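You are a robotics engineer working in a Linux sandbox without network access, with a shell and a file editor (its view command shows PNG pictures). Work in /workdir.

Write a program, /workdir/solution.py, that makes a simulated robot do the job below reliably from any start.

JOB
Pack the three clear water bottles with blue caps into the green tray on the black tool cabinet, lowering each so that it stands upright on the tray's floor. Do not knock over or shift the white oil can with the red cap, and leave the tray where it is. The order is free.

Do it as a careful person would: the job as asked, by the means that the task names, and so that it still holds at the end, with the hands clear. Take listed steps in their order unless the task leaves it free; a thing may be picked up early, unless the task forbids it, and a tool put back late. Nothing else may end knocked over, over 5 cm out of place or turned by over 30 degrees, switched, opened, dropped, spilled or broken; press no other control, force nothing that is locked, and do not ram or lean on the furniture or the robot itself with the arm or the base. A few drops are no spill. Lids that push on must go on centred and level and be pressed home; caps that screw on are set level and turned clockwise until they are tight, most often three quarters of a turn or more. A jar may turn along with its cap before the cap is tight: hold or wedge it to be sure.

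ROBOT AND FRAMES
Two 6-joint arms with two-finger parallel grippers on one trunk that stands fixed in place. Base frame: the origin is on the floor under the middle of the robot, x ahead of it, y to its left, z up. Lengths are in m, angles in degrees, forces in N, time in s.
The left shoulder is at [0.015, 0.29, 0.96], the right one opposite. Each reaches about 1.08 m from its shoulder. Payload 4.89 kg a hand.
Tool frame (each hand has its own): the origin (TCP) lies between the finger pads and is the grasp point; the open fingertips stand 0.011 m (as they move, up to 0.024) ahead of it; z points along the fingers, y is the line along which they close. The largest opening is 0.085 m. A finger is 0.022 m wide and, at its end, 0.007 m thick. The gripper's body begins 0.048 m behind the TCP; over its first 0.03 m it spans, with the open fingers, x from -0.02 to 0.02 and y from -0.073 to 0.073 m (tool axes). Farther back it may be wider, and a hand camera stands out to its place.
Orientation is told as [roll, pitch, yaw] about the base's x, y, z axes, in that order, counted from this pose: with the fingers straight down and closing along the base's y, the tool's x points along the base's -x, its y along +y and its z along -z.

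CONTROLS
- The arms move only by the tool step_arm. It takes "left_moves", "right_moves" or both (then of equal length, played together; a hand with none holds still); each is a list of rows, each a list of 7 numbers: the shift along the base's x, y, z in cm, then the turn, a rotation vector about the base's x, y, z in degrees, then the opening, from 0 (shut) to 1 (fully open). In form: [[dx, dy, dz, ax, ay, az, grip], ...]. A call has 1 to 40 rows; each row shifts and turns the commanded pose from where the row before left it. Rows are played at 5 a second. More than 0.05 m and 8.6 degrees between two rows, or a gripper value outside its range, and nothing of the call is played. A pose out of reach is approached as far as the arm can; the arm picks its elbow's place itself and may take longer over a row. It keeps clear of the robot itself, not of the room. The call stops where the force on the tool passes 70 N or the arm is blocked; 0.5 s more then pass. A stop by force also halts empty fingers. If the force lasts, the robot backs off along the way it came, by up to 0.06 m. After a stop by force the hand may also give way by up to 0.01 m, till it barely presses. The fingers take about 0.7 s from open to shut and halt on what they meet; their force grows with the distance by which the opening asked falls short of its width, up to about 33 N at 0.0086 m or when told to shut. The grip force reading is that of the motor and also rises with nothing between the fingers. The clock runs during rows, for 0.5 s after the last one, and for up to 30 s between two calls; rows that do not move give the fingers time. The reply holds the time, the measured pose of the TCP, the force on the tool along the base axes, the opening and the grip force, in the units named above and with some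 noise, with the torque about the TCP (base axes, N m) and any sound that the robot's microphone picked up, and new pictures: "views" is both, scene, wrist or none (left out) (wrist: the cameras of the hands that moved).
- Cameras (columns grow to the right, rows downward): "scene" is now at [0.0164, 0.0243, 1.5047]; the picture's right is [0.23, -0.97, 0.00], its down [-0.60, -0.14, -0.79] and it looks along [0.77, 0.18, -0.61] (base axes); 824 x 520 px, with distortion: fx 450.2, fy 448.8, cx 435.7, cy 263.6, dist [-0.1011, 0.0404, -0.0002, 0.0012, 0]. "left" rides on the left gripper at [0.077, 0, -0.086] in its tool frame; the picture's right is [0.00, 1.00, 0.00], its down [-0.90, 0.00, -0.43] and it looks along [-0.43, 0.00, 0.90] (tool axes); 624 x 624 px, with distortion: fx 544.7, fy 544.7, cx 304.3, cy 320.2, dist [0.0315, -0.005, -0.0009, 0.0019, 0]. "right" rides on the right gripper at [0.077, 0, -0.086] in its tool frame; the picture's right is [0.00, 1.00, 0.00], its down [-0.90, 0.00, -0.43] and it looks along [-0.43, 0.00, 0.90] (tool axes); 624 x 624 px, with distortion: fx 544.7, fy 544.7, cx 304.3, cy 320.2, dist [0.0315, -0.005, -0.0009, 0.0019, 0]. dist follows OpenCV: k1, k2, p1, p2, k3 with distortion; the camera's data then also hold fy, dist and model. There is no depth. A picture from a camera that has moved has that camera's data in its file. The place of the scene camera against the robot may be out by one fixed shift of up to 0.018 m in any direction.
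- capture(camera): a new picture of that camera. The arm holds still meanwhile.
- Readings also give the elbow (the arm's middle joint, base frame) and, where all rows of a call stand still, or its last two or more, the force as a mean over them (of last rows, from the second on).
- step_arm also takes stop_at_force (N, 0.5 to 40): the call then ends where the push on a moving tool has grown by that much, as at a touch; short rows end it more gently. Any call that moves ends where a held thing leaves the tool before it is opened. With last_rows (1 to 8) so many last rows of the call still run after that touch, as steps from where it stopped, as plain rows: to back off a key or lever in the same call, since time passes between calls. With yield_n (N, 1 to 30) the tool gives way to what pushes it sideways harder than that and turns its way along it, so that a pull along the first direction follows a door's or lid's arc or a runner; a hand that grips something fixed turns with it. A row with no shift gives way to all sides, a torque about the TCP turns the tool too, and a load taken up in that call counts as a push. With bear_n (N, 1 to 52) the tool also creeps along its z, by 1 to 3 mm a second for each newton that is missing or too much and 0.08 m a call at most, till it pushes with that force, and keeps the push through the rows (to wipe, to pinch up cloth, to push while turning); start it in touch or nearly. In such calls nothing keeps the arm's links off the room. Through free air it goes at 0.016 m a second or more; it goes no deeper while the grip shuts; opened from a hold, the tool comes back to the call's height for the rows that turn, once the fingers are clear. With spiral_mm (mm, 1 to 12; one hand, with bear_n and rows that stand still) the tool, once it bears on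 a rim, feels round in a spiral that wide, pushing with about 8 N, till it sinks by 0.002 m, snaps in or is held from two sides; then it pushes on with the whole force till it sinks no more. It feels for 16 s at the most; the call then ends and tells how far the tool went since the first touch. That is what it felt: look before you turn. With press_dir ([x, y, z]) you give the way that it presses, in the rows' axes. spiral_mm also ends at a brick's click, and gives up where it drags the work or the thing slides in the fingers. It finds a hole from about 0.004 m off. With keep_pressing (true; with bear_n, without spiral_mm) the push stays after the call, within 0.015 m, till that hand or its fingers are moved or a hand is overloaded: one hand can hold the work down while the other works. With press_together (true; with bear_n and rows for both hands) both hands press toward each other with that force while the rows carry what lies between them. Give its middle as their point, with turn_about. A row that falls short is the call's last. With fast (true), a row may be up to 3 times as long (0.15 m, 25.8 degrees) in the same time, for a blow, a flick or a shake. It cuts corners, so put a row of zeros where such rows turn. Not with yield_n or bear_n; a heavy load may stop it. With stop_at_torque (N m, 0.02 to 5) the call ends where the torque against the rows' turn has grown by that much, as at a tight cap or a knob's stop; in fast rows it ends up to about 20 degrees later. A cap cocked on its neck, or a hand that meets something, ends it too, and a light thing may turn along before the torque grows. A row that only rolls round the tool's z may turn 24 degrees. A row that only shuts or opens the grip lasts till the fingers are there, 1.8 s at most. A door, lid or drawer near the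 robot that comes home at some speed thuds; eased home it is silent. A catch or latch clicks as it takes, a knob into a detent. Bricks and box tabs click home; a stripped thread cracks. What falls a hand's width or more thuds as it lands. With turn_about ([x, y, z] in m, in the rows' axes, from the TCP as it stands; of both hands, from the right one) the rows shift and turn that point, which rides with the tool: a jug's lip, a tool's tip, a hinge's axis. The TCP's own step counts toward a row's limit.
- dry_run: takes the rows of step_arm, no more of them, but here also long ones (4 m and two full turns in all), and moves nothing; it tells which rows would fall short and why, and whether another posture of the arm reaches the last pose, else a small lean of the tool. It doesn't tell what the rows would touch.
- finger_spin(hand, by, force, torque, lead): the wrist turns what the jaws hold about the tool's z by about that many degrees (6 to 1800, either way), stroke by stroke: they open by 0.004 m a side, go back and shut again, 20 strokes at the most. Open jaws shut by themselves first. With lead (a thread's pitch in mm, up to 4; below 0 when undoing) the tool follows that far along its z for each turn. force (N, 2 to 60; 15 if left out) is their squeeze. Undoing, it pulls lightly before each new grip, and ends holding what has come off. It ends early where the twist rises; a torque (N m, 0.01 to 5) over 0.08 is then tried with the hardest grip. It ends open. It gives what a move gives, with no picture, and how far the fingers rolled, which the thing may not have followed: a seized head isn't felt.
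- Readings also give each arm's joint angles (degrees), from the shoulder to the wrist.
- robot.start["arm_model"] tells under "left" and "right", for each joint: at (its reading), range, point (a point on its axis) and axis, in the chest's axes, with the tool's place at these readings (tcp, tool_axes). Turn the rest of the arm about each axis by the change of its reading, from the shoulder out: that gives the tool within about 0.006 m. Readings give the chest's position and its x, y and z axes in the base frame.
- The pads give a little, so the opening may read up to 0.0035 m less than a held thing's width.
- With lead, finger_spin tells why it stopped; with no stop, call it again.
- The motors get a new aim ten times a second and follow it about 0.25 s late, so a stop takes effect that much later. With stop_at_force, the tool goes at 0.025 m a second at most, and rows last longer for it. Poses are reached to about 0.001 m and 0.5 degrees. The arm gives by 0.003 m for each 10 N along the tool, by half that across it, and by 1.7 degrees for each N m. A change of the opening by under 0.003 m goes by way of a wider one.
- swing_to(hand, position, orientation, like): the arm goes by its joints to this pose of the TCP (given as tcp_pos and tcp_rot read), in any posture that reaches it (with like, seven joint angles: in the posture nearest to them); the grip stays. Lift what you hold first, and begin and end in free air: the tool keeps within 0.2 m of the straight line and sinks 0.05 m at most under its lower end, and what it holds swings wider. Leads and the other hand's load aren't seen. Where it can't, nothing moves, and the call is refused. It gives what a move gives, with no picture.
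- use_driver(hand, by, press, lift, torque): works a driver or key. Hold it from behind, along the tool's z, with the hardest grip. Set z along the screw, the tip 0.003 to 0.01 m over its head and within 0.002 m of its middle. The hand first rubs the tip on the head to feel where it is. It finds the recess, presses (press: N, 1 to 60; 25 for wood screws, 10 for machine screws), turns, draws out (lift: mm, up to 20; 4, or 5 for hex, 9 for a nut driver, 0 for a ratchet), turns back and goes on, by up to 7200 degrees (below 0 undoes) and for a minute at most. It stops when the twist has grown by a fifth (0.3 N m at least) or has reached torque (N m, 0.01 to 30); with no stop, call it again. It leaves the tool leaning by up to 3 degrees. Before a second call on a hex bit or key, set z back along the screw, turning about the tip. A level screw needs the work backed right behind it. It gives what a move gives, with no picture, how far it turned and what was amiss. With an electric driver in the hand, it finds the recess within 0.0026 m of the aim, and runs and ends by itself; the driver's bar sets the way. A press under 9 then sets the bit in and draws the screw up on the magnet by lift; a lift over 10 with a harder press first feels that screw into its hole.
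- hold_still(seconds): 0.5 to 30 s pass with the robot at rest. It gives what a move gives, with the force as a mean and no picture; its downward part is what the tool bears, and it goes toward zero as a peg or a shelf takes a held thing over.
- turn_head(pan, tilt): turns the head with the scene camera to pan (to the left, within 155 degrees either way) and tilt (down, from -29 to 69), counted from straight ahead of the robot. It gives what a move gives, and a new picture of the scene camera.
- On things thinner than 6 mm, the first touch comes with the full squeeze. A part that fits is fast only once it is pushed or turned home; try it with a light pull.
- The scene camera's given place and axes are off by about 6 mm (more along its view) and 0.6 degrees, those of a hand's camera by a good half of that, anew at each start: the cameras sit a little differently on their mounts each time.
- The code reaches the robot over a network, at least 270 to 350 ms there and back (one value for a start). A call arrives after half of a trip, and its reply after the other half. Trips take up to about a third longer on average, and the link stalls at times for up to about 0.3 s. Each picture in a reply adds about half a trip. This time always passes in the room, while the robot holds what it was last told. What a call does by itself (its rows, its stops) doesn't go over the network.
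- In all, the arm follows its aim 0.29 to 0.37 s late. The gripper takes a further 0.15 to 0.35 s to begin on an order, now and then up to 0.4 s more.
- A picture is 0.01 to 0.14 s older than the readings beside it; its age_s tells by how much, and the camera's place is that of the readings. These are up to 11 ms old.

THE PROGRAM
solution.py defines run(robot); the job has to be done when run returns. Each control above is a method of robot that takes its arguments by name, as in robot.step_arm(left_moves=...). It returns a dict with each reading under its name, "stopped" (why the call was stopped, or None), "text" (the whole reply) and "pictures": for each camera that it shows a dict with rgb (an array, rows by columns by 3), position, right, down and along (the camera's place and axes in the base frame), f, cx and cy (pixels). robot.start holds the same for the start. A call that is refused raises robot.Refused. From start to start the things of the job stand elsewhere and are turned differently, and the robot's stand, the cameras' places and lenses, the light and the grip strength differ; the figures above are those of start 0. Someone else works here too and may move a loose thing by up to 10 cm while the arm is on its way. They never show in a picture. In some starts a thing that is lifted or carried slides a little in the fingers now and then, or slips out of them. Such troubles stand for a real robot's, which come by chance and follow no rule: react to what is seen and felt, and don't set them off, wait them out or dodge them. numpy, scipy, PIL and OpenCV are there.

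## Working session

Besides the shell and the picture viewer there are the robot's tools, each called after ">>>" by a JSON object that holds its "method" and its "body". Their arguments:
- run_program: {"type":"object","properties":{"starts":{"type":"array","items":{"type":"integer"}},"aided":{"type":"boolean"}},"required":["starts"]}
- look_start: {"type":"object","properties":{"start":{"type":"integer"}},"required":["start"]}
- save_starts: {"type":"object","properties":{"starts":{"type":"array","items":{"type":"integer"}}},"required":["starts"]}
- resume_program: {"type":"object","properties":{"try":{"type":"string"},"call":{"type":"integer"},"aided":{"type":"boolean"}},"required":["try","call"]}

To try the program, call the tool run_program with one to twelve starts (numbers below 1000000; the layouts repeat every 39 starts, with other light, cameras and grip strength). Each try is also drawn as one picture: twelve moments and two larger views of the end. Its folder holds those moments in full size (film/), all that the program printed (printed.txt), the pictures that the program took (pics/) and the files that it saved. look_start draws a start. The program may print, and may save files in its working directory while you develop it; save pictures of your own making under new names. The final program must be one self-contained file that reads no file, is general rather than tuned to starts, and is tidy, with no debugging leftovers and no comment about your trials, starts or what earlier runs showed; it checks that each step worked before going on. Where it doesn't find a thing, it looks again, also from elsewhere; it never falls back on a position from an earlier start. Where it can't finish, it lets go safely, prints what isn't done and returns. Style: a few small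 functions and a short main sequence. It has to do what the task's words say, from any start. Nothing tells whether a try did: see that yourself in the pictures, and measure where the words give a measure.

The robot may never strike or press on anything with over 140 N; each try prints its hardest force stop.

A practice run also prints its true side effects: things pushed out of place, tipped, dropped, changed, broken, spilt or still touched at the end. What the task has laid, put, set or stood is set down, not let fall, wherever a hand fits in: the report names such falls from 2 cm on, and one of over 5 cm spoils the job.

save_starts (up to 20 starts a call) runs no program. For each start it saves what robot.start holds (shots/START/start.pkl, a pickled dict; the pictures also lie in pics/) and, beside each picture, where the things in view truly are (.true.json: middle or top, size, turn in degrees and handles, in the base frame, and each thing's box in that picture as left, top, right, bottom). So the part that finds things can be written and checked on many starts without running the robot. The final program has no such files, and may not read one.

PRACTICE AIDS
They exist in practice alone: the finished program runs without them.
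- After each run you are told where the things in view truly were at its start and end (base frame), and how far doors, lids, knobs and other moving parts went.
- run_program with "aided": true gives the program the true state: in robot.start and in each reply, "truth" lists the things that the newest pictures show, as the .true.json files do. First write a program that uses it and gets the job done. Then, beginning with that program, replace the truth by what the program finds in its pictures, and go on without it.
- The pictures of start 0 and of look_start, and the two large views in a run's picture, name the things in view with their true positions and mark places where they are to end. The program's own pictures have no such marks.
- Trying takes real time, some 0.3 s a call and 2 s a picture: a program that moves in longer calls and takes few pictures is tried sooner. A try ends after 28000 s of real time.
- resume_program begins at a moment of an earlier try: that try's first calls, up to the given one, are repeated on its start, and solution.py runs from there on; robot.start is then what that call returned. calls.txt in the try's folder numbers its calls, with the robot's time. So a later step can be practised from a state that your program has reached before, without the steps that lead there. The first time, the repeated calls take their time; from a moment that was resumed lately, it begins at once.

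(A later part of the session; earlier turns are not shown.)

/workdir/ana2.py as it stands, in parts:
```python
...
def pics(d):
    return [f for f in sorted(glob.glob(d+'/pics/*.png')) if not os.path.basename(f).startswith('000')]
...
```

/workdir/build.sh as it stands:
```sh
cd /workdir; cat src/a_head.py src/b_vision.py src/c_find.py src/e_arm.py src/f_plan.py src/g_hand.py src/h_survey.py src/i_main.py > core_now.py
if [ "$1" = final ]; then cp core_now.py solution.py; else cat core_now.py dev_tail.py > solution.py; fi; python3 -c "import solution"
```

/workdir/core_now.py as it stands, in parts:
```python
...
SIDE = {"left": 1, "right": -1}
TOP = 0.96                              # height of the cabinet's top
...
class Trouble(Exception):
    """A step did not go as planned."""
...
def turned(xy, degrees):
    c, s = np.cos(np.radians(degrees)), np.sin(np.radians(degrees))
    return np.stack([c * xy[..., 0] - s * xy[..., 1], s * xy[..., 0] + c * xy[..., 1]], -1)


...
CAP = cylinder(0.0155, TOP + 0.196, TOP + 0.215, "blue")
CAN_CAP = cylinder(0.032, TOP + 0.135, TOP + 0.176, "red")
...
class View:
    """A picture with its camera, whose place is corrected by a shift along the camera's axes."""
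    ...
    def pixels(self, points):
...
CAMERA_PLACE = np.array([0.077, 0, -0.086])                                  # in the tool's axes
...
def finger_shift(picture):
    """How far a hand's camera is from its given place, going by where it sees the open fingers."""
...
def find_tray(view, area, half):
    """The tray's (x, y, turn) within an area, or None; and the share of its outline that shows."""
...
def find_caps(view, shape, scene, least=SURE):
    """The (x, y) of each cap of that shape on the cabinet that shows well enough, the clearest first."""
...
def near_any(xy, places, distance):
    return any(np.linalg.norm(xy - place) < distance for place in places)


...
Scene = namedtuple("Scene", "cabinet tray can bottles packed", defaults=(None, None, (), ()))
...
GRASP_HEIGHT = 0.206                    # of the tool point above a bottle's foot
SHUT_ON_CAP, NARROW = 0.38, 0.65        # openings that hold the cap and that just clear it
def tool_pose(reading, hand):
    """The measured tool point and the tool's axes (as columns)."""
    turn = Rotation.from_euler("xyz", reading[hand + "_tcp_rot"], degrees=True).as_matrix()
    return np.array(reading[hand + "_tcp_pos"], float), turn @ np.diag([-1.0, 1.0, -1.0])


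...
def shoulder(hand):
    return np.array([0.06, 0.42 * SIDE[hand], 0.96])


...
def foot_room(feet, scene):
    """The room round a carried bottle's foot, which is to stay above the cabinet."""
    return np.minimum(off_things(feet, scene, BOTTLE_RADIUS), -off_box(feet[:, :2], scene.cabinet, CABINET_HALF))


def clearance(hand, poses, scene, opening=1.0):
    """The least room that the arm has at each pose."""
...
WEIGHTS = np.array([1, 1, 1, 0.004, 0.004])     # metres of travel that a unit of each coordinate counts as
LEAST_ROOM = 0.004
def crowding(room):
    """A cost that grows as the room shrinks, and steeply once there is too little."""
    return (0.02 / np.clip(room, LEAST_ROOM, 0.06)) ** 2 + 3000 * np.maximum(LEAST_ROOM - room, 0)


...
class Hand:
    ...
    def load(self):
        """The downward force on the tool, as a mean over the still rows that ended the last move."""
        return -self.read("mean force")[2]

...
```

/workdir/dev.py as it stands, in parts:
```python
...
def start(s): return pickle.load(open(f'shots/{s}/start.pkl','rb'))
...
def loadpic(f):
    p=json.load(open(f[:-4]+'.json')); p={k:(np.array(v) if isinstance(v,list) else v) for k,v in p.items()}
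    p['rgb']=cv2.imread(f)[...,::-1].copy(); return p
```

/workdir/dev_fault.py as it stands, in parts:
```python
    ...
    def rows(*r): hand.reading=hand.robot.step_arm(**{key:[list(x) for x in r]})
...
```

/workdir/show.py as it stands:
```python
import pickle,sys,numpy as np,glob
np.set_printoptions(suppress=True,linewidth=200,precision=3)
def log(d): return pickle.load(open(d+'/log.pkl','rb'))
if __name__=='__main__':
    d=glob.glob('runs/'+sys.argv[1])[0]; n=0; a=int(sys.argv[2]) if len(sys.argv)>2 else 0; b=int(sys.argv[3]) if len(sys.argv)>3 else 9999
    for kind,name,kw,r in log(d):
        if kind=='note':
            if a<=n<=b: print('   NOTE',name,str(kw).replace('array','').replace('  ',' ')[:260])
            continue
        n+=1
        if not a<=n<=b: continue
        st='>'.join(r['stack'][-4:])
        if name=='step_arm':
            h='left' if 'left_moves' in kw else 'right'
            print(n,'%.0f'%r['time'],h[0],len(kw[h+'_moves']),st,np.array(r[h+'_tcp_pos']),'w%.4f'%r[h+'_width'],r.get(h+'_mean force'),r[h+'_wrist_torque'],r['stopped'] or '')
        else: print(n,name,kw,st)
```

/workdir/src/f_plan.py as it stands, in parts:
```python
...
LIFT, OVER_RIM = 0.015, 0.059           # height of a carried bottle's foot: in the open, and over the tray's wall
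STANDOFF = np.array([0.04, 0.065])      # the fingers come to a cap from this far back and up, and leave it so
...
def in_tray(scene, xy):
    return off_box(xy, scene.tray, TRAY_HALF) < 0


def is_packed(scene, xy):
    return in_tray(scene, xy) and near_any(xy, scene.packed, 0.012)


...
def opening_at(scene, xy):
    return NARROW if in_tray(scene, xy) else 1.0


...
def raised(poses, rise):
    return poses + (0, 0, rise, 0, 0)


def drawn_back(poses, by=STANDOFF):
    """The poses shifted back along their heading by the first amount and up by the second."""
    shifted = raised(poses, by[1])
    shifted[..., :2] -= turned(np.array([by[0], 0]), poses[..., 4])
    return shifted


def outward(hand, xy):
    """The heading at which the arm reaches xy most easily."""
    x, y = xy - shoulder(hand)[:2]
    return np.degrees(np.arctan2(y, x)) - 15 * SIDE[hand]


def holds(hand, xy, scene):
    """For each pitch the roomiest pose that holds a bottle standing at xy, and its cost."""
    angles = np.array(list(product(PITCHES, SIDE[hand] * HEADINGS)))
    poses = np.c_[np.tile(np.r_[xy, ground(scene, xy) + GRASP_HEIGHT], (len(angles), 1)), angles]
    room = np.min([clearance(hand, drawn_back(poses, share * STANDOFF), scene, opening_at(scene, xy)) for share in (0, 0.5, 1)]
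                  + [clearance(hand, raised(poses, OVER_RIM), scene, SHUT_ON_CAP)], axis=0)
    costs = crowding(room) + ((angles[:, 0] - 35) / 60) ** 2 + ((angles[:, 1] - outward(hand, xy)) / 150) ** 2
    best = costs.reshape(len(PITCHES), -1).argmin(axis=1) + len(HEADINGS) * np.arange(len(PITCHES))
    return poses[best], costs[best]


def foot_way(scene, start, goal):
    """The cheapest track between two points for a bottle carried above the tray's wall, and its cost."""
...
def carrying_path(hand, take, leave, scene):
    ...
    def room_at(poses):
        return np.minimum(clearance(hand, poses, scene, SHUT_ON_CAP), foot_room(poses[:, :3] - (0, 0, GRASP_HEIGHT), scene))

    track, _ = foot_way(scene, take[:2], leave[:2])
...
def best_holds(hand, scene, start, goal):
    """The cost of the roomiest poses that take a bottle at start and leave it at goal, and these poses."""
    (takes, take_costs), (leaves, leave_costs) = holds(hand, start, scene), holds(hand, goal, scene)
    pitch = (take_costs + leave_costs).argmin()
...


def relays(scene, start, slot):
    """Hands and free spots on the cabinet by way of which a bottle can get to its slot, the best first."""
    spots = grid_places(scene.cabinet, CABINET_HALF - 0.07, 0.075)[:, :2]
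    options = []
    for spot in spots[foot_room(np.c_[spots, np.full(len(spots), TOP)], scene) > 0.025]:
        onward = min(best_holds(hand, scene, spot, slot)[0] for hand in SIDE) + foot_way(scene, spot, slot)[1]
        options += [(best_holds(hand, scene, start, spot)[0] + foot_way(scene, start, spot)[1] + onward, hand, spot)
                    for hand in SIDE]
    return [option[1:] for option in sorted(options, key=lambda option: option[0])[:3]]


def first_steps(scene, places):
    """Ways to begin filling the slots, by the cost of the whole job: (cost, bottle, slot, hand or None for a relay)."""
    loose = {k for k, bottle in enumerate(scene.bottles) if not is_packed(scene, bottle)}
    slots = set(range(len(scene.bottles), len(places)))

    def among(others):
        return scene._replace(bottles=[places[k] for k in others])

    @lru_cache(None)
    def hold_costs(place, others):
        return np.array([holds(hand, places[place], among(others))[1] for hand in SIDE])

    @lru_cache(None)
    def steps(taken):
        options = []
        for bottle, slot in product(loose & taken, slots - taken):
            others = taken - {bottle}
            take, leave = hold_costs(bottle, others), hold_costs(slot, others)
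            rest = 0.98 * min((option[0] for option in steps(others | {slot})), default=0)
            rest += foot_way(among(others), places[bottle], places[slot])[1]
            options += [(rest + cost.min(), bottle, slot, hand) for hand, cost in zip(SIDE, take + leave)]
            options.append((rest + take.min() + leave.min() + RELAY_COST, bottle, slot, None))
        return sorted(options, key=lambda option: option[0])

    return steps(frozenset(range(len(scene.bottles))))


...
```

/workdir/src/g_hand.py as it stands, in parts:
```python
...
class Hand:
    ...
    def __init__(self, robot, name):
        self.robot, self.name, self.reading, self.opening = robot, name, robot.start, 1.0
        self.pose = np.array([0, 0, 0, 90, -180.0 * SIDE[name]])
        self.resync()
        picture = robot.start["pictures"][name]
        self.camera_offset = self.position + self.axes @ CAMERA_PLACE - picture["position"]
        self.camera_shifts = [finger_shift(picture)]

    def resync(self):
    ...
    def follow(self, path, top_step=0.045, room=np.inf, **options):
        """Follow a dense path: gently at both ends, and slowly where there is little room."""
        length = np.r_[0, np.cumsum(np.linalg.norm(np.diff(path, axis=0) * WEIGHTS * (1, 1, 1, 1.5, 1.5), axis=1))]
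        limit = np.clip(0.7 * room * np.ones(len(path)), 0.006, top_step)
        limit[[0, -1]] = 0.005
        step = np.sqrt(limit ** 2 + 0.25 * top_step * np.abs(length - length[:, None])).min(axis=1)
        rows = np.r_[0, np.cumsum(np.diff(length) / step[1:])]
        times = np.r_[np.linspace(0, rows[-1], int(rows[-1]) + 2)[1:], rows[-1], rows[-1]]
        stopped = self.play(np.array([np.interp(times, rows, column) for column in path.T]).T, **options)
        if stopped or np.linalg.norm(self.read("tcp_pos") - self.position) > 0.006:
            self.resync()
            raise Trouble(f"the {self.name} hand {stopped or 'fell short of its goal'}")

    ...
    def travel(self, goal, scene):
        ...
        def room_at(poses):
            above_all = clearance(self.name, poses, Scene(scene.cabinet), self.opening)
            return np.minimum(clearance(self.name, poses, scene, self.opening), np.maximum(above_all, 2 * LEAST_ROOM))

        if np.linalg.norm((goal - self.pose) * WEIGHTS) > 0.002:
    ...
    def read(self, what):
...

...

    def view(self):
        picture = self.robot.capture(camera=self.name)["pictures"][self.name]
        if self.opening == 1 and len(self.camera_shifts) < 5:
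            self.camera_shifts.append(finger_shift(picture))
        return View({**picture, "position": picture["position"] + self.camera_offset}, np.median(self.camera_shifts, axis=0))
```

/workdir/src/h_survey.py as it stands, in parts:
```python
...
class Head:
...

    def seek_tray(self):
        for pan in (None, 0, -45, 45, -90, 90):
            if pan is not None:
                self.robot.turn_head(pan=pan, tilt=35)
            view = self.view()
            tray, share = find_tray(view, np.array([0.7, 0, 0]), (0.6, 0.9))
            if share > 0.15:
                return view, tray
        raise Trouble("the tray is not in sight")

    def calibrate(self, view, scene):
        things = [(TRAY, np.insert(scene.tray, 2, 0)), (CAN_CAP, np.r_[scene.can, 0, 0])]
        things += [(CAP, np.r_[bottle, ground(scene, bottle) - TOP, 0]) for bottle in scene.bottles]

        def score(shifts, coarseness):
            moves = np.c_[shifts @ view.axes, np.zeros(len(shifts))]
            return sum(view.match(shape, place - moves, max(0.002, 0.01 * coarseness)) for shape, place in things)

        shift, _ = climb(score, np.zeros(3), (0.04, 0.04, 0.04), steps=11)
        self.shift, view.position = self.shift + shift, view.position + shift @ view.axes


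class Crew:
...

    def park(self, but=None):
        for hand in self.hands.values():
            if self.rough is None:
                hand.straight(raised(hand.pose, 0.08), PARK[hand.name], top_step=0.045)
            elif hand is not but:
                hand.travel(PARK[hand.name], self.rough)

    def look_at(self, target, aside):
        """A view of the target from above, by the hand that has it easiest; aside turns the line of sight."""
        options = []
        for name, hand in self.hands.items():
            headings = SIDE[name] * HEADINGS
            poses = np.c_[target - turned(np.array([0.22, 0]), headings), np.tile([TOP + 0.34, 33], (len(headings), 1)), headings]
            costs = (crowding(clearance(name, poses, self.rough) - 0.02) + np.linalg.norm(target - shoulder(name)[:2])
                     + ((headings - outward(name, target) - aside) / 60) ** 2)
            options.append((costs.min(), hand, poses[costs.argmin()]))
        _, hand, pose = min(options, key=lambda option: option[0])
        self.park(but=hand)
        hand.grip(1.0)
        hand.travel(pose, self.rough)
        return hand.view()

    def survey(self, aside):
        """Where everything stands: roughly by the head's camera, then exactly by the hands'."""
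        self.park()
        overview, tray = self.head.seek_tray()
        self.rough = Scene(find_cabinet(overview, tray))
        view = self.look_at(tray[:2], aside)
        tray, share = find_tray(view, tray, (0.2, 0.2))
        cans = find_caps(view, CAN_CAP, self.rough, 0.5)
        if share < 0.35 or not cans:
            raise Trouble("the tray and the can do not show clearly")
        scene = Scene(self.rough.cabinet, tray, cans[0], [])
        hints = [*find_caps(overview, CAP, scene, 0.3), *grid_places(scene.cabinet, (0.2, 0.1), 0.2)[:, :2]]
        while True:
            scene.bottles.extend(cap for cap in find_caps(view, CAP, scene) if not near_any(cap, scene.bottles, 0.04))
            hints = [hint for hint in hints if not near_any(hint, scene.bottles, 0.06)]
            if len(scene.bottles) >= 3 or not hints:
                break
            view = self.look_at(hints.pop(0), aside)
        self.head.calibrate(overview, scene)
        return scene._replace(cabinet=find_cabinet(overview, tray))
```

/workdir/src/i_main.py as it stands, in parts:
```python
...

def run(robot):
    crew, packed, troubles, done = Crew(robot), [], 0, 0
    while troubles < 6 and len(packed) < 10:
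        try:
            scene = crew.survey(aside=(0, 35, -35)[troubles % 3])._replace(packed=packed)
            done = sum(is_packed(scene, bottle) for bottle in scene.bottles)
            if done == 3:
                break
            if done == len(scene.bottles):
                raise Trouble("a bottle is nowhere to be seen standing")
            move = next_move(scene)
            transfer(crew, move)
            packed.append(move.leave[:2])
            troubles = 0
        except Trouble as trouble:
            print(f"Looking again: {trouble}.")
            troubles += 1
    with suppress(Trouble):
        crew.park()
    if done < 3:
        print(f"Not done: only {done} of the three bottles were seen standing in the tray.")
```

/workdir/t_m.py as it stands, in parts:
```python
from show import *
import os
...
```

```bash
cd /workdir; for d in runs/014_*; do echo $d $(ls $d | tr '\n' ' '); done; df -h /workdir /tmp | cat; du -sh runs; free -m | head -2; python3 t_n.py '014_start7*'; python3 t_n.py '014_start89016';  python3 t_n.py '014_start92800'
```

```text
runs/014_start100368 log.pkl pics printed.txt solution.py
runs/014_start104152 log.pkl pics printed.txt solution.py
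runs/014_start107936 log.pkl pics printed.txt solution.py
runs/014_start66312 calls.txt film film.png log.pkl pics printed.txt solution.py
runs/014_start70096 calls.txt film film.png log.pkl pics printed.txt solution.py
runs/014_start73880 calls.txt film film.png log.pkl pics printed.txt solution.py
runs/014_start77664 calls.txt film film.png log.pkl pics printed.txt solution.py
runs/014_start81448 log.pkl pics printed.txt solution.py
runs/014_start85232 calls.txt film film.png log.pkl pics printed.txt solution.py
runs/014_start89016 calls.txt film film.png log.pkl pics printed.txt solution.py
runs/014_start92800 calls.txt film film.png log.pkl pics printed.txt solution.py
runs/014_start96584 log.pkl pics printed.txt solution.py
Filesystem      Size  Used Avail Use% Mounted on
/dev/vda        252G  3.6G   78G   5% /
/dev/vda        252G  3.6G   78G   5% /
2.0G	runs
               total        used        free      shared  buff/cache   available
Mem:            3987         309        3750          13         103        3677
70096 13 err2 F0.5 dz0 h-1/-1 | dz0 h-1/-1 | dz0 h1/-0 
73880 14 err4 F0.5 dz0 h1/-1 | dz0 h-1/2 | dz0 h1/-2 
77664 15 err7 F0.5 dz-0 h-1/-2 | dz0 h2/-4 | dz0 h1/-2 
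89016 18 err3 F0.5 dz0 h-1/-2 | dz-0 h0/-2 | dz0 h0/1 
92800 19 err3 F0.4 dz0 h1/-1 | dz0 h-1/-1 | dz0 h-1/-1 
```

```bash
cd /workdir && for s in 66312 81448 85232 96584 100368 104152 107936; do echo "== $s: pics $(ls runs/014_start$s/pics/*.png | wc -l)"; tail -c 700 runs/014_start$s/printed.txt; python3 show.py 014_start$s | tail -2 | cut -c1-160; ls -la --time-style=full-iso runs/014_start$s | awk '{print $7,$9}' | tr '\n' ' '; echo; done
```

```text
== 66312: pics 61
   NOTE scene (([ 0.818,  0.105, -45.508]), ([ 0.788, 0.228, 49.875]), ([0.773, 0.162]), [([0.801, 0.298]), ([0.751, 0.237]), ([0.825, 0.225])], ())
121 466 r 27 park>travel>follow>play [ 0.441 -0.399  1.47 ] w0.0850 [-0.14, -0.05, -0.2] [0.02, 0.02, 0.01] 
  21:55:22.945180153 . 21:31:40.001131112 .. 00:00:00.000000000 calls.txt 21:55:22.857180150 film 00:00:00.000000000 film.png 21:51:11.737171495 log.pkl 21:50:21.425169761 pics 21:30:32.658901393 printed.txt 21:30:31.220382540 solution.py 
== 81448: pics 62
   NOTE scene (([ 0.814,  0.108, -43.438]), ([ 0.949,  0.103, 167.25 ]), ([1.015, 0.119]), [([0.96 , 0.067]), ([0.941, 0.139]), ([0.885, 0.088])], ())
122 477 l 22 park>travel>follow>play [0.439 0.401 1.47 ] w0.0851 [-0.08, -0.06, 0.15] [0.0, 0.0, -0.02] 
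  21:52:24.597174006 . 21:31:40.001131112 .. 21:52:25.113174024 .link 21:52:24.609174007 log.pkl 21:50:41.029486544 pics 21:31:41.521131164 printed.txt 21:31:40.018671764 solution.py 
== 85232: pics 59
   NOTE scene (([ 0.847,  0.074, -45.953]), ([ 0.899, 0.149, 99.469]), ([0.859, 0.202]), [([0.928, 0.172]), ([0.939, 0.092]), ([0.87 , 0.122])], ())
115 462 l 23 park>travel>follow>play [0.44  0.401 1.469] w0.0852 [0.0, 0.06, -0.13] [-0.03, -0.02, -0.01] 
  21:55:28.353180339 . 21:31:40.001131112 .. 00:00:00.000000000 calls.txt 21:55:28.273180337 film 00:00:00.000000000 film.png 21:51:13.153171544 log.pkl 21:50:26.388821982 pics 21:31:34.506294964 printed.txt 21:31:33.191853874 solution.py 
== 96584: pics 59
   NOTE scene (([ 0.778,  0.075, -45.188]), ([ 0.847, 0.079, 37.781]), ([0.819, 0.018]), [([0.816, 0.093]), ([0.88 , 0.141]), ([0.887, 0.063])], ())
117 465 l 21 park>travel>follow>play [0.439 0.4   1.471] w0.0854 [-0.3, -0.06, -0.21] [-0.04, 0.02, 0.0] 
  21:52:28.041174125 . 21:31:40.001131112 .. 21:52:28.505174141 .link 21:52:28.045601679 log.pkl 21:50:59.347391371 pics 21:31:01.267618453 printed.txt 21:30:59.871703414 solution.py 
== 100368: pics 61
   NOTE scene (([ 0.811,  0.109, -45.93 ]), ([ 0.842,  0.223, 134.344]), ([0.778, 0.245]), [([0.859, 0.259]), ([0.84 , 0.182]), ([0.912, 0.201])], ())
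119 462 l 21 park>travel>follow>play [0.441 0.4   1.47 ] w0.0852 [0.12, -0.17, 0.0] [-0.03, -0.03, 0.01] 
  21:52:27.989174123 . 21:31:40.001131112 .. 21:52:28.485174140 .link 21:52:27.997174123 log.pkl 21:50:48.613170698 pics 21:31:04.405164622 printed.txt 21:31:02.976987905 solution.py 
== 104152: pics 63
   NOTE scene (([ 0.808,  0.1 , -45.43 ]), ([ 0.842, 0.207, 56.25 ]), ([0.834, 0.139]), [([0.851, 0.273]), ([0.806, 0.21 ]), ([0.882, 0.202])], ())
122 478 l 21 park>travel>follow>play [0.44 0.4  1.47] w0.0854 [0.04, 0.18, -0.1] [0.0, 0.01, 0.0] 
  21:52:36.457174415 . 21:31:40.001131112 .. 21:52:36.993174434 .link 21:52:36.481174416 log.pkl 21:51:20.498085448 pics 21:31:03.168239988 printed.txt 21:31:01.727733738 solution.py 
== 107936: pics 58
   NOTE scene (([ 0.805,  0.11 , -44.5 ]), ([ 0.71 ,  0.071, 140.156]), ([0.777, 0.056]), [([0.702, 0.034]), ([0.717, 0.109]), ([0.642, 0.083])], ())
118 480 l 20 park>travel>follow>play [0.439 0.401 1.469] w0.0853 [-0.32, -0.25, 0.17] [0.02, 0.02, 0.01] 
  21:52:22.865173947 . 21:31:40.001131112 .. 21:52:23.409173965 .link 21:52:22.877173947 log.pkl 21:50:43.261492809 pics 21:31:40.337131124 printed.txt 21:31:38.917583041 solution.py 
```

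```bash
cd /workdir && python3 t_m.py '014_*'; python3 t_m.py '012_*'
```

```text
66312 T1/-0.7 c1 b2,2,1 | T1/-0.4 c1 b2,1 | T1/-0.6 c0 b1 | T1/-1.1 c0 b
70096 T1/-0.8 c1 b1,1,0 | T1/-0.6 c2 b2,1 | T1/-0.6 c2 b2 | T1/-0.8 c2 b
73880 T2/-0.2 c2 b4,2,2 | T2/-0.4 c1 b4,2 | T2/-0.2 c1 b3 | T3/0.0 c2 b
77664 T5/-0.8 c7 b1,1,1 | T5/-0.8 c7 b1,0 | T5/-0.8 c7 b1 | T5/-0.8 c6 b
81448 T1/0.3 c1 b1,1,1 | T1/0.3 c1 b1,2 | T2/0.2 c1 b2 | T1/0.2 c1 b
85232 T2/-0.2 c1 b2,1,6 | T2/-0.3 c1 b1,2 | T2/-0.3 c1 b2 | T2/-0.5 c2 b
89016 T2/-0.2 c2 b3,3,1 | T2/-0.2 c1 b3,2 | T2/0.1 c1 b1 | T2/0.0 c1 b
92800 T3/0.5 c1 b3,2,3 | T2/0.5 c1 b2,2 | T3/0.2 c0 b3 | T2/0.2 c1 b
96584 T3/-0.1 c2 b3,1,1 | T3/-0.2 c3 b1,1 | T2/-0.2 c2 b1 | T2/-0.2 c3 b
100368 T4/0.5 c2 b1,4,2 | T4/0.4 c2 b2,2 | T4/0.4 c2 b2 | T3/0.3 c2 b
104152 T2/0.1 c2 b1,2,1 | T2/0.2 c1 b2,1 | T2/0.2 c2 b1 | T2/0.2 c2 b
107936 T3/-0.6 c3 b2,3,1 | T3/-0.7 c4 b2,1 | T3/-0.9 c4 b2 | T3/-0.8 c3 b
19500 T0/0.1 c1 b1,0,1 | T1/0.2 c1 b1,1 | T1/0.2 c1 b2 | T1/0.2 c1 b
23401 T3/0.6 c1 b2,1,3 | T3/0.1 c2 b2,4 | T4/0.2 c2 b4 | T3/0.0 c2 b
27302 T3/-0.2 c1 b3,1,1 | T0/-0.3 c1 b1,1 | T1/-0.6 c1 b1 | T1/-0.8 c1 b
31203 T1/-0.4 c1 b1,1,3 | T1/-0.5 c1 b3,3 | T1/-0.5 c1 b3 | T1/-0.2 c1 b
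35104 T0/0.2 c2 b1,2,2 | T1/0.2 c3 b2,3 | T0/0.4 c2 b2 | T1/0.5 c3 b
39005 T1/0.1 c1 b1,2,1 | T1/0.2 c0 b2,1 | T1/-0.0 c1 b1 | T1/-0.0 c1 b
42906 T2/-0.0 c2 b2,2,1 | T2/-0.3 c2 b2,2 | T3/-0.5 c2 b2 | T3/-0.4 c3 b
46807 T2/-0.4 c2 b0,1,2 | T1/-0.2 c2 b0,2 | T2/-0.4 c2 b1 | T2/-0.3 c2 b
50708 T2/0.4 c2 b2,1,1 | T3/0.4 c1 b1,1 | T3/0.3 c1 b1 | T2/0.4 c1 b
54609 T1/0.2 c2 b0,2,1 | T2/0.1 c2 b0,2 | T2/0.2 c3 b1 | T2/-0.0 c3 b
58510 T1/-0.2 c2 b2,1,1 | T1/-0.4 c1 b1,1 | T1/-0.1 c1 b1 | T1/0.0 c2 b
62411 T1/0.5 c2 b1,1,0 | T1/0.2 c2 b0,1 | T1/0.4 c1 b1 | T1/0.3 c2 b
```

```bash
cd /workdir && cat > t_x.py <<'E'
from ana2 import *
Ls=pickle.load(open('layouts.pkl','rb'))
d=glob.glob('runs/'+sys.argv[1])[0]; s=int(d.split('start')[1]); cab,tray,B=Ls[s%39]; can=tray[:2]+turned(np.array([-.06,-.03]),tray[2])
for h in SIDE:
    f=d+'/pics/000_%s.png'%h
    if os.path.exists(f): print(h,'start',finger_shift(loadpic(f))*1000)
P=iter(pics(d)); sh={h:[] for h in SIDE}
for kind,name,kw,r in log(d):
    if kind=='note': continue
    if name=='step_arm': last=r
    for c in r['pictures']:
        f=next(P)
        if c=='scene': continue
        p=loadpic(f)
        if last[c+'_width']>.08 and len(sh[c])<4: sh[c].append(finger_shift(p))
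        pos,ax=tool_pose(last,c); off=pos+ax@CAMERA_PLACE-p['position']
        v=View(p,np.median(sh[c],axis=0)); sc=Scene(cab,tray)
        cans=find_caps(v,CAN_CAP,sc,.5)
        if cans: print(os.path.basename(f),r['stack'][-2],'shift',(sh[c][-1]*1000).round(1),'off',(off*1000).round(1),'dist %.2f'%np.linalg.norm(np.r_[can,1.13]-v.position),'canerr',((cans[0]-can)*1000).round(1),'px',np.round(v.pixels(np.r_[can,1.13])))
E
python3 t_x.py 014_start77664
```

```text
left start [-2.125  4.438  2.312]
right start [0.438 2.    3.5  ]
008_left.png look_at shift [-2.1  4.5  2. ] off [ 0.2  0.1 -0.5] dist 0.39 canerr [ 2.8 -3.2] px [233. 200.]
019_right.png look_at shift [0.8 1.7 2.9] off [0.4 0.3 0. ] dist 0.59 canerr [-1.9 -1.8] px [29. 34.]
041_right.png watch_load shift [-0.1  1.8  2.3] off [0.3 0.2 0. ] dist 0.30 canerr [-1.5 -1.1] px [120. 111.]
044_right.png watch_load shift [-0.1  1.8  2.3] off [ 0.5  0.8 -0.1] dist 0.27 canerr [-1.3 -2.4] px [207. 240.]
047_right.png watch_load shift [-0.1  1.8  2.3] off [ 0.2  0.6 -0. ] dist 0.23 canerr [-1.9 -2.3] px [279. 343.]
058_left.png look_at shift [-2.1  4.5  2. ] off [ 0.2 -0.  -0.8] dist 0.40 canerr [ 2.8 -3.1] px [209. 192.]
071_left.png aim shift [-2.1  4.5  2. ] off [-0.1 -0.6 -0.6] dist 0.35 canerr [ 1.5 -2.2] px [565.  62.]
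084_left.png watch_load shift [-2.2  4.6  2.1] off [ 0.4 -0.3 -0.6] dist 0.25 canerr [ 0.3 -2.4] px [458.  99.]
087_left.png watch_load shift [-2.2  4.6  2.1] off [ 0.1 -0.2 -0.7] dist 0.25 canerr [ 2.2 -1.5] px [320. 251.]
090_left.png watch_load shift [-2.2  4.6  2.1] off [ 0.  -0.1 -0.7] dist 0.22 canerr [ 3.1 -1.4] px [197. 360.]
101_left.png look_at shift [-2.2  4.6  2.1] off [ 0.2  0.1 -0.6] dist 0.39 canerr [ 2.8 -2.6] px [193. 199.]
127_right.png watch_load shift [-0.1  1.8  2.3] off [0.6 0.2 0.2] dist 0.31 canerr [-2.7 -1.5] px [482. 187.]
130_right.png watch_load shift [-0.1  1.8  2.3] off [ 0.4  0.3 -0. ] dist 0.26 canerr [ 0.2 -0.8] px [326. 239.]
139_left.png look_at shift [-2.2  4.6  2.1] off [ 0.4 -0.1 -0.4] dist 0.40 canerr [ 2.6 -2.5] px [202. 191.]
```

```bash
cd /workdir && cat > t_y.py <<'E'
from ana2 import *
Ls=pickle.load(open('layouts.pkl','rb'))
for f in sorted(glob.glob('shots/*/start.pkl'))[:8]:
    S=pickle.load(open(f,'rb')); o=[]
    for h in SIDE:
        p,ax=tool_pose(S,h); o.append(((p+ax@CAMERA_PLACE-S['pictures'][h]['position'])*1000).round(1))
    print(f,*o)
d='runs/014_start77664'; cab,tray,B=Ls[15]; print(tray,tray[:2]+turned(np.array([-.06,-.03]),tray[2]),B)
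for l in log(d):
    if l[1]=='scene': print(l[2][1:4])
import json
for h in SIDE: print(json.load(open(d+'/pics/000_%s.json'%h)))
E
python3 t_y.py; head -3 runs/014_start77664/calls.txt | cut -c1-400
```

```text
shots/0/start.pkl [-1.4 -1.4  0. ] [ 0.2 -0.3  0. ]
shots/1/start.pkl [ 0.3 -1.9 -0.2] [0.6 0.  0.1]
shots/10/start.pkl [-1.  -1.9 -0.1] [ 0.5 -0.3 -0.2]
shots/11/start.pkl [-1.3 -0.1 -0.1] [-0.4 -0.4 -0.2]
shots/12/start.pkl [-1.5  0.7  0.2] [ 0.9 -0.4  0.4]
shots/13/start.pkl [-1.5  1.3 -0.1] [-0.6 -0.1 -0.1]
shots/14/start.pkl [-0.5  1.9 -0.2] [-0.6  0.2  0.4]
shots/15/start.pkl [1.3 0.8 0. ] [-0.4  0.2 -0.1]
[   0.812    0.112 -168.   ] [0.864 0.154] [[ 0.781 -0.168]
 [ 0.49   0.175]
 [ 0.719  0.333]]
(array([ 0.817,  0.109, 11.156]), array([0.87, 0.15]), [array([0.489, 0.174]), array([0.719, 0.333]), array([ 0.781, -0.167])])
(array([ 0.816,  0.109, 11.156]), array([0.87, 0.15]), [array([0.846, 0.074]), array([0.489, 0.174]), array([0.719, 0.333])])
(array([ 0.816,  0.109, 11.25 ]), array([0.87, 0.15]), [array([0.797, 0.134]), array([0.846, 0.074]), array([0.489, 0.174])])
(array([ 0.816,  0.109, 11.156]), array([0.87, 0.15]), [array([0.797, 0.134]), array([0.845, 0.074]), array([0.766, 0.061])])
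{'position': [0.3315, 0.238, 1.3451], 'right': [-0.0009, 1.0, -0.0001], 'down': [0.9022, 0.0008, 0.4314], 'along': [0.4314, 0.0003, -0.9022], 'f': 544.7, 'cx': 304.3, 'cy': 320.2, 'fy': 544.7, 'dist': [0.0315, -0.005, -0.0009, 0.0019, 0], 'model': 'radial', 'age_s': 0.021}
{'position': [0.4376, -0.6464, 1.3447], 'right': [-0.0006, 1.0, -0.0003], 'down': [0.902, 0.0008, 0.4317], 'along': [0.4317, -0.0, -0.902], 'f': 544.7, 'cx': 304.3, 'cy': 320.2, 'fy': 544.7, 'dist': [0.0315, -0.005, -0.0009, 0.0019, 0], 'model': 'radial', 'age_s': 0.05}
1 11.3 s step_arm
2 19.3 s step_arm
3 19.7 s capture
```

```bash
cd /workdir && cat > t_z.py <<'E'
from ana2 import *
for d in sorted(glob.glob('runs/007_*'))[:7]+['runs/014_start77664','runs/014_start100368']:
    s=int(d.split('start')[1]); O={h:[] for h in SIDE}; O2={h:[] for h in SIDE}
    for kind,name,kw,r in log(d):
        if kind=='note': continue
        if name=='step_arm': last=r
        for c,p in r['pictures'].items():
            if c=='scene': continue
            pos,ax=tool_pose(last,c); O[c].append(pos+ax@CAMERA_PLACE-p['position'])
            if c+'_tcp_pos' in r: pos,ax=tool_pose(r,c); O2[c].append(pos+ax@CAMERA_PLACE-p['position'])
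    f='shots/%d/start.pkl'%s; S=pickle.load(open(f,'rb')) if os.path.exists(f) else None
    for h in SIDE:
        st=None
        if S: p,ax=tool_pose(S,h); st=((p+ax@CAMERA_PLACE-S['pictures'][h]['position'])*1000).round(1)
        if O[h]: print(s,h,'start',st,'later',(np.mean(O[h],0)*1000).round(1),'sd',(np.std(O[h],0)*1000).round(1),len(O2[h]))
E
python3 t_z.py; python3 - <<'E'
import pickle
S=pickle.load(open('/workdir/shots/0/start.pkl','rb')); print({k:v for k,v in S.items() if 'tcp' in k}, S['pictures']['left']['position'],S['pictures']['left']['along'],S['pictures']['left']['right'])
E
```

```text
1 right start [0.6 0.  0.1] later [ 0.7 -0.   0.2] sd [0.2 0.2 0.2] 0
11 left start [-1.3 -0.1 -0.1] later [-1.3 -0.4 -0. ] sd [0.2 0.1 0.2] 0
11 right start [-0.4 -0.4 -0.2] later [ 0.1 -0.1  0.1] sd [0.1 0.1 0.1] 0
14 left start [-0.5  1.9 -0.2] later [-0.3  1.8 -0. ] sd [0.1 0.2 0.1] 0
14 right start [-0.6  0.2  0.4] later [-0.3  0.2  0.1] sd [0.2 0.1 0.1] 0
17 left start [ 0.8  1.4 -0.2] later [1.2 1.1 0. ] sd [0.2 0.2 0.1] 0
17 right start [-0.4  0.1  0.1] later [-0.1  0.5  0.2] sd [0.1 0.2 0.2] 0
18 left start [-1.3  0.6  0.1] later [-1.1  0.3  0.1] sd [0.2 0.1 0.2] 0
18 right start [-0.2 -0.1  0. ] later [-0.1  0.   0.1] sd [0.1 0.1 0.2] 0
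2 left start [ 0.1  1.2 -0.2] later [0.6 1.3 0.2] sd [0.2 0.1 0.1] 0
2 right start [-0.4  0.1 -0.1] later [-0.1  0.4  0.1] sd [0.2 0.2 0.1] 0
3 left start [ 1.3 -0.9  0. ] later [ 1.9 -1.1  0.1] sd [0.1 0.1 0.1] 0
3 right start [ 0.1  0.4 -0.1] later [0.5 0.5 0.1] sd [0.1 0.1 0.2] 0
77664 left start None later [ 0.1 -0.3 -0.6] sd [0.2 0.3 0.1] 0
77664 right start None later [0.3 0.4 0.1] sd [0.1 0.2 0.2] 0
100368 left start None later [ 1.6 -1.1  0.1] sd [0.1 0.3 0.1] 0
100368 right start None later [0.3 0.2 0.6] sd [0.1 0.1 0.2] 0
{'left_tcp_pos': [0.3434, 0.1808, 1.3099], 'left_tcp_rot': [0.0, 0.0, 0.0], 'right_tcp_pos': [0.3966, -0.5687, 1.2382], 'right_tcp_rot': [0.0, 0.0, 0.0]} [0.2678 0.1822 1.3959] [ 0.4292 -0.0012 -0.9032] [ 1.2e-03  1.0e+00 -8.0e-04]
```

>>> {"method": "save_starts", "body": {"starts": [77664]}}

```text
shots/77664: start.pkl, pics/000_scene.true.json, pics/000_right.true.json, pics/000_left.true.json
```

```bash
cd /workdir && python3 - <<'E'
from ana2 import *
S=pickle.load(open('shots/77664/start.pkl','rb'))
for h in SIDE:
    p,ax=tool_pose(S,h); print(h,S[h+'_tcp_pos'],S[h+'_tcp_rot'],((p+ax@CAMERA_PLACE-S['pictures'][h]['position'])*1000).round(1),S['pictures'][h]['position'])
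d='runs/014_start77664'; p=loadpic(d+'/pics/008_left.png')
Ls=pickle.load(open('layouts.pkl','rb')); cab,tray,B=Ls[15]
for kind,name,kw,r in log(d):
    if kind=='call' and 'left' in r['pictures']: print(r['pictures']['left'],p['position']); break
sh=finger_shift(p); print(sh)
for s in (sh,np.zeros(3)):
    v=View(p,s); print(find_caps(v,CAN_CAP,Scene(cab),.5),find_tray(v,tray,(.2,.2)))
for f in sorted(glob.glob('shots/*/start.pkl')):
    S=pickle.load(open(f,'rb')); o=[]
    for h in SIDE:
        p,ax=tool_pose(S,h); o.append(np.linalg.norm(p+ax@CAMERA_PLACE-S['pictures'][h]['position'])*1000)
    print('%.1f/%.1f'%tuple(o),end=' ')
E
```

```text
left [0.4105, 0.2371, 1.2597] [0.0, 0.0, 0.0] [ 2.  -0.9  0.6] [0.332 0.238 1.345]
right [0.5145, -0.6459, 1.2587] [0.0, 0.0, 0.0] [-0.1  0.5  0. ] [ 0.438 -0.646  1.345]
{'position': array([0.617, 0.262, 1.412]), 'right': array([-0.571, -0.821, -0.005]), 'down': array([-0.699,  0.489, -0.522]), 'along': array([ 0.431, -0.295, -0.853]), 'f': 544.7, 'cx': 304.3, 'cy': 320.2, 'fy': 544.7, 'dist': array([ 0.032, -0.005, -0.001,  0.002,  0.   ]), 'model': 'radial', 'age_s': 0.038} [0.617 0.262 1.412]
[-0.002  0.005  0.002]
[array([0.867, 0.151])] (array([ 0.814,  0.11 , 11.156]), np.float32(0.80414194))
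[array([0.872, 0.146])] (array([ 0.817,  0.105, 10.969]), np.float32(0.75539404))
2.0/0.4 1.9/0.6 2.1/0.6 1.3/0.6 1.7/1.0 2.0/0.6 2.0/0.7 1.5/0.5 1.7/0.5 1.6/0.4 1.4/0.2 1.7/0.4 1.2/0.4 2.0/0.3 1.5/0.7 1.9/0.2 1.7/0.3 1.8/0.8 1.6/0.6 1.5/0.6 1.2/0.3 2.1/0.7 1.4/0.7 1.6/0.4 1.6/0.4 1.8/0.5 1.7/0.1 1.5/0.8 1.9/0.5 1.4/0.7 1.6/0.3 1.5/0.5 1.8/0.4 1.0/0.5 1.7/1.0 2.2/0.5 2.1/0.9 2.3/0.5 1.4/0.2 1.2/0.3 
```

```bash
cd /workdir && cat > t_z2.py <<'E'
from ana2 import *
Ls=pickle.load(open('layouts.pkl','rb')); rows=[]
for d in sorted(glob.glob('runs/009_*')+glob.glob('runs/012_*')+glob.glob('runs/014_*')):
    s=int(d.split('start')[1]); cab,tray,B=Ls[s%39]; can=tray[:2]+turned(np.array([-.06,-.03]),tray[2])
    P=iter(pics(d)); O={h:[] for h in SIDE}; E={h:[] for h in SIDE}; sh={h:[finger_shift(loadpic(d+'/pics/000_%s.png'%h))] for h in SIDE}
    for kind,name,kw,r in log(d):
        if kind=='note': continue
        if name=='step_arm': last=r
        for c,p in r['pictures'].items():
            f=next(P)
            if c=='scene': continue
            pos,ax=tool_pose(last,c); O[c].append(pos+ax@CAMERA_PLACE-p['position'])
            if 'look_at' in r['stack'] and len(E[c])<1:
                pic=loadpic(f); sh[c].append(finger_shift(pic)); v=View(pic,np.median(sh[c],axis=0)); cans=find_caps(v,CAN_CAP,Scene(cab),.7)
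                if cans and np.linalg.norm(np.r_[can,1.13]-v.position)<.45: E[c].append(cans[0]-can)
    o=''
    for h in SIDE:
        if O[h]: o+=' %s off %s sd%.1f err %s'%(h[0],(np.mean(O[h],0)*1000).round(1),np.std(O[h],0).max()*1000,(np.array(E[h])*1000).round(1).ravel())
        if E[h]: rows.append(np.r_[h=='left',np.mean(O[h],0),E[h][0]])
    print(s,o,flush=True)
A=np.array(rows); L=A[A[:,0]==1]
for k in (-1,0,1): print(k,np.sqrt(((L[:,4:]+k*L[:,1:3])**2).sum(1).mean())*1000)
E
python3 t_z2.py
```

```text
41  l off [ 0.4 -1.8  0.1] sd0.2 err [ 0.  -1.6] r off [0.5 0.  0.1] sd0.2 err []
47  l off [ 0.2  1.1 -0. ] sd0.2 err [ 0.5 -1.4] r off [-0.2  0.3  0.2] sd0.2 err [-1.   0.2]
48  l off [ 1.5 -0.5  0.1] sd0.2 err [-0.5  0.2] r off [ 0.3  0.4 -0. ] sd0.2 err []
49  l off [-0.6 -1.4  0. ] sd0.2 err [2.9 0.1] r off [ 0.5 -0.2  0.2] sd0.1 err []
51  l off [1.4 0.9 0.1] sd0.2 err [-1.5 -1.7] r off [-0.   0.6  0.1] sd0.2 err [-0.3 -0.2]
52  l off [ 1.   1.1 -0. ] sd0.2 err [] r off [-0.1  0.4  0.1] sd0.2 err [-1.  -0.4]
55  l off [ 0.7 -2.1  0.1] sd0.2 err [0.5 2. ] r off [0.6 0.1 0.2] sd0.2 err []
58  l off [-1.4  0.8  0. ] sd0.2 err [ 2.1 -4.2] r off [-0.2 -0.2  0.2] sd0.1 err [0.6 0. ]
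61  l off [-0.  -1.4  0.1] sd0.2 err [0.3 3. ] r off [0.4 0.  0.2] sd0.2 err []
65  l off [-1.3  0.3  0. ] sd0.2 err [-0.2 -2.4]
72  l off [-1.5 -0.9  0.1] sd0.2 err [2.1 0.9] r off [ 0.2 -0.2  0.1] sd0.2 err []
74  l off [-1.6 -0.6  0. ] sd0.1 err [2.7 1.1] r off [ 0.1 -0.3  0.2] sd0.2 err []
19500  l off [ 1.5 -1.6  0.1] sd0.2 err [-1.5  0.9] r off [0.5 0.3 0.3] sd0.1 err []
23401  l off [-1.2 -0.2  0. ] sd0.2 err [2.9 0.2] r off [ 0.1 -0.2  0.1] sd0.2 err [0.9 0.9]
27302  l off [-0.8  0.7  0.1] sd0.2 err [ 1. -2.] r off [-0.1 -0.   0.1] sd0.2 err [ 0.5 -0.7]
31203  l off [1.3 1.4 0. ] sd0.2 err [-0.2 -2.3] r off [-0.1  0.5  0.2] sd0.2 err []
35104  l off [-0.4 -1.2  0. ] sd0.2 err [ 0.8 -0.6] r off [ 0.3 -0.1  0.1] sd0.2 err []
39005  l off [ 1.3 -1.1  0.1] sd0.2 err [-2.2  1. ] r off [0.4 0.4 0.1] sd0.2 err [-1.  -1.2]
42906  l off [ 0.6 -1.5  0. ] sd0.2 err [-1.6  0.1] r off [0.5 0.1 0.2] sd0.2 err []
46807  l off [ 1.7 -1.   0. ] sd0.2 err [-0.8 -1.2] r off [0.5 0.4 0.1] sd0.2 err []
50708  l off [ 0.9 -1.8  0.1] sd0.2 err [-0.   0.5] r off [ 0.4 -0.1 -0. ] sd0.2 err [-2.4 -0.8]
54609  l off [-0.7  1.4  0.1] sd0.2 err [1.5 0.5] r off [-0.3  0.1  0.2] sd0.2 err []
58510  l off [-1.1 -0.3  0.1] sd0.2 err [3.  0.8] r off [ 0.2 -0.1  0.1] sd0.2 err []
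62411  l off [-1.4  1.2  0. ] sd0.2 err [ 3.2 -2.6] r off [-0.3  0.   0.3] sd0.2 err []
100368  l off [ 1.6 -1.1  0.1] sd0.3 err [ 0.4 -1. ] r off [0.3 0.2 0.6] sd0.2 err []
104152  l off [-1.1  1.   0.1] sd0.2 err [ 0.2 -2.2] r off [-1.  -0.9  1.5] sd0.3 err []
107936  l off [-1.2 -1.1 -0.1] sd0.2 err [-1.1 -0.5] r off [ 0.4 -0.3  0.1] sd0.2 err []
66312  l off [-1.2  1.3  0.1] sd0.2 err [ 1.1 -1.8] r off [-0.3  0.   0.2] sd0.1 err [1.1 0.6]
70096  l off [ 1.3 -0.8  0.1] sd0.2 err [] r off [0.4 0.3 0.2] sd0.1 err [-0.2 -1.3]
73880  l off [-0.6 -1.3 -0. ] sd0.2 err [1.9 0. ] r off [ 0.2 -0.3  0.7] sd0.2 err []
77664  l off [ 0.1 -0.3 -0.6] sd0.3 err [ 2.8 -3.3] r off [0.3 0.4 0.1] sd0.2 err []
81448  l off [-0.1  1.5  0. ] sd0.2 err [ 0.4 -0.9] r off [-0.3  0.2  0.2] sd0.2 err []
85232  l off [-1.2  0.5  0.1] sd0.2 err [ 0.7 -0.1] r off [-0.2 -0.1  0.2] sd0.2 err []
89016  l off [-1.  -1.5  0. ] sd0.2 err [2.5 0.2] r off [ 0.4 -0.1  0.1] sd0.2 err [-0.   2.6]
92800  l off [1.6 1.4 0.1] sd0.2 err [ 0.  -2.6] r off [-0.1  0.6  0.2] sd0.2 err [0.5 0.1]
96584  l off [1.6 0.3 0. ] sd0.3 err [-0. -3.] r off [0.1 0.7 0.1] sd0.2 err [-1.2 -0.8]
-1 3.536645934442068
0 2.383291129298021
1 2.0483160333833528
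```

```bash
cd /workdir && python3 - <<'E'
def sub(p,*pairs):
    s=open('src/'+p).read()
    for a,b in pairs:
        assert s.count(a)==1,(p,a)
        s=s.replace(a,b)
    open('src/'+p,'w').write(s)
sub('g_hand.py',
('''        picture = robot.start["pictures"][name]
        self.camera_offset = self.position + self.axes @ CAMERA_PLACE - picture["position"]
        self.camera_shifts = [finger_shift(picture)]
''','''        self.camera_shifts = [finger_shift(robot.start["pictures"][name])]
'''),
('''    def view(self):
        picture''','''    def view(self):
        """A new picture; the camera's place is taken from the tool's reading and from the fingers in sight."""
        picture'''),
('''        return View({**picture, "position": picture["position"] + self.camera_offset}, np.median(self.camera_shifts, axis=0))
''','''        position, axes = tool_pose(self.reading, self.name)
        return View({**picture, "position": position + axes @ CAMERA_PLACE}, np.median(self.camera_shifts, axis=0))
'''),
('''        length = np.r_[0, np.cumsum(np.linalg.norm(np.diff(path, axis=0) * WEIGHTS * (1, 1, 1, 1.5, 1.5), axis=1))]
''','''        legs = np.diff(path, axis=0) * WEIGHTS * (1, 1, 1, 1.5, 1.5)
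        length = np.r_[0, np.cumsum(np.linalg.norm(legs, axis=1))]
'''),
('''            return np.minimum(clearance(self.name, poses, scene, self.opening), np.maximum(above_all, 2 * LEAST_ROOM))
''','''            return np.minimum(clearance(self.name, poses, scene, self.opening), above_all.clip(2 * LEAST_ROOM))
'''),
('''            raise Trouble(f"the {self.name} hand {stopped or 'fell short of its goal'}")''',
 '''            raise Trouble(f"the {self.name} hand {'met something' if stopped else 'fell short of its goal'}")'''))
sub('h_survey.py',
('''            poses = np.c_[target - turned(np.array([0.22, 0]), headings), np.tile([TOP + 0.34, 33], (len(headings), 1)), headings]
''','''            poses = drawn_back(np.array([[*target, TOP, 33, heading] for heading in headings]), (0.22, 0.34))
'''),
('''            costs = (crowding(clearance(name, poses, self.rough) - 0.02) + np.linalg.norm(target - shoulder(name)[:2])
                     + ((headings - outward(name, target) - aside) / 60) ** 2)
''','''            costs = crowding(clearance(name, poses, self.rough) - 0.02) + np.linalg.norm(target - shoulder(name)[:2])
            costs += ((headings - outward(name, target) - aside) / 60) ** 2
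'''),
('''    def survey(self, aside):
''','''    def find_bottles(self, view, hints, scene, aside):
        """The three caps: those in the view, then those found by looking at one hinted place after another."""
        caps = []
        while True:
            caps += [cap for cap in find_caps(view, CAP, scene) if not near_any(cap, caps, 0.04)]
            hints = [hint for hint in hints if not near_any(hint, caps, 0.06)]
            if len(caps) == 3:
                return caps
            if not hints or len(caps) > 3:
                raise Trouble(f"{len(caps)} bottles are seen standing instead of three")
            view = self.look_at(hints.pop(0), aside)

    def survey(self, aside):
'''),
('''        scene = Scene(self.rough.cabinet, tray, cans[0], [])
''','''        scene = Scene(self.rough.cabinet, tray, cans[0])
'''),
('''        while True:
            scene.bottles.extend(cap for cap in find_caps(view, CAP, scene) if not near_any(cap, scene.bottles, 0.04))
            hints = [hint for hint in hints if not near_any(hint, scene.bottles, 0.06)]
            if len(scene.bottles) >= 3 or not hints:
                break
            view = self.look_at(hints.pop(0), aside)
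''','''        scene = scene._replace(bottles=self.find_bottles(view, hints, scene, aside))
'''),
('''    def seek_tray(self):
''','''    def seek_tray(self):
        """A view with the tray in it and the tray's place; the head turns only if it has to."""
'''),
('''    def calibrate(self, view, scene):
''','''    def calibrate(self, view, scene):
        """Shift the camera so that the view agrees with the scene."""
'''),
('''    def park(self, but=None):
''','''    def park(self, but=None):
        """Take the hands up and out of the head's sight of the cabinet."""
'''))
sub('i_main.py',
('''            if done == len(scene.bottles):
                raise Trouble("a bottle is nowhere to be seen standing")
''',''),
('''def run(robot):
''','''def run(robot):
    """Move one bottle a round until a survey shows all three standing where they were set down."""
'''))
sub('f_plan.py',
('''    return in_tray(scene, xy) and near_any(xy, scene.packed, 0.012)''','''    """Whether a bottle at xy stands in the tray where the robot has set one down."""
    return in_tray(scene, xy) and near_any(xy, scene.packed, 0.015)'''),
('''    room = np.min([clearance(hand, drawn_back(poses, share * STANDOFF), scene, opening_at(scene, xy)) for share in (0, 0.5, 1)]
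                  + [clearance(hand, raised(poses, OVER_RIM), scene, SHUT_ON_CAP)], axis=0)
''','''    room = clearance(hand, raised(poses, OVER_RIM), scene, SHUT_ON_CAP)
    for share in (0, 0.5, 1):
        room = np.minimum(room, clearance(hand, drawn_back(poses, share * STANDOFF), scene, opening_at(scene, xy)))
'''),
('''        return np.minimum(clearance(hand, poses, scene, SHUT_ON_CAP), foot_room(poses[:, :3] - (0, 0, GRASP_HEIGHT), scene))
''','''        feet = poses[:, :3] - (0, 0, GRASP_HEIGHT)
        return np.minimum(clearance(hand, poses, scene, SHUT_ON_CAP), foot_room(feet, scene))
'''),
('''        options += [(best_holds(hand, scene, start, spot)[0] + foot_way(scene, start, spot)[1] + onward, hand, spot)
                    for hand in SIDE]
''','''        onward += foot_way(scene, start, spot)[1]
        options += [(best_holds(hand, scene, start, spot)[0] + onward, hand, spot) for hand in SIDE]
'''),
('''    """Ways to begin filling the slots, by the cost of the whole job: (cost, bottle, slot, hand or None for a relay)."""
''','''    """Ways to begin, by the cost of the whole job: (cost, bottle, slot, hand or None for a relay).

    The places are those of the bottles, followed by the free slots.
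    """
'''))
E
sh build.sh; awk 'length>120 {print FILENAME": "FNR": "$0}' src/*.py
```

```text
src/b_vision.py: 69:         return np.nan_to_num(self.sample(shape.colour, edge - outward) - self.sample(shape.colour, edge + outward)).mean(1)
src/b_vision.py: 85:     return climb(lambda places, coarseness: view.match(shape, places, max(0.002, span[0] * coarseness / 2)), start, span)
src/b_vision.py: 100:     points = (np.linspace(edges[:, 0], edges[:, 1], 10, axis=1) - CAMERA_PLACE) @ CAMERA_AXES.T @ view.axes + view.position
src/c_find.py: 45:         return view.match(CABINET, places, max(0.004, 0.015 * coarseness)) + np.nan_to_num(black).mean(axis=1) + holds_tray
src/e_arm.py: 104:     bench = outside(outside(CABINET_HALF[0] + 0.08 - local[..., 0], -0.05 - local[..., 1]), centres[..., 2] - TOP - 0.27)
src/e_arm.py: 137:         each = 1 + crowding(room_at(poses.reshape(-1, 5))).reshape(poses.shape[:3]) + lift_cost * (poses[..., 2] - lowest)
src/e_arm.py: 144:             shifts = random.normal(size=young.shape) * random.integers(2, size=young.shape) + random.normal(size=(50, 1, 5))
```

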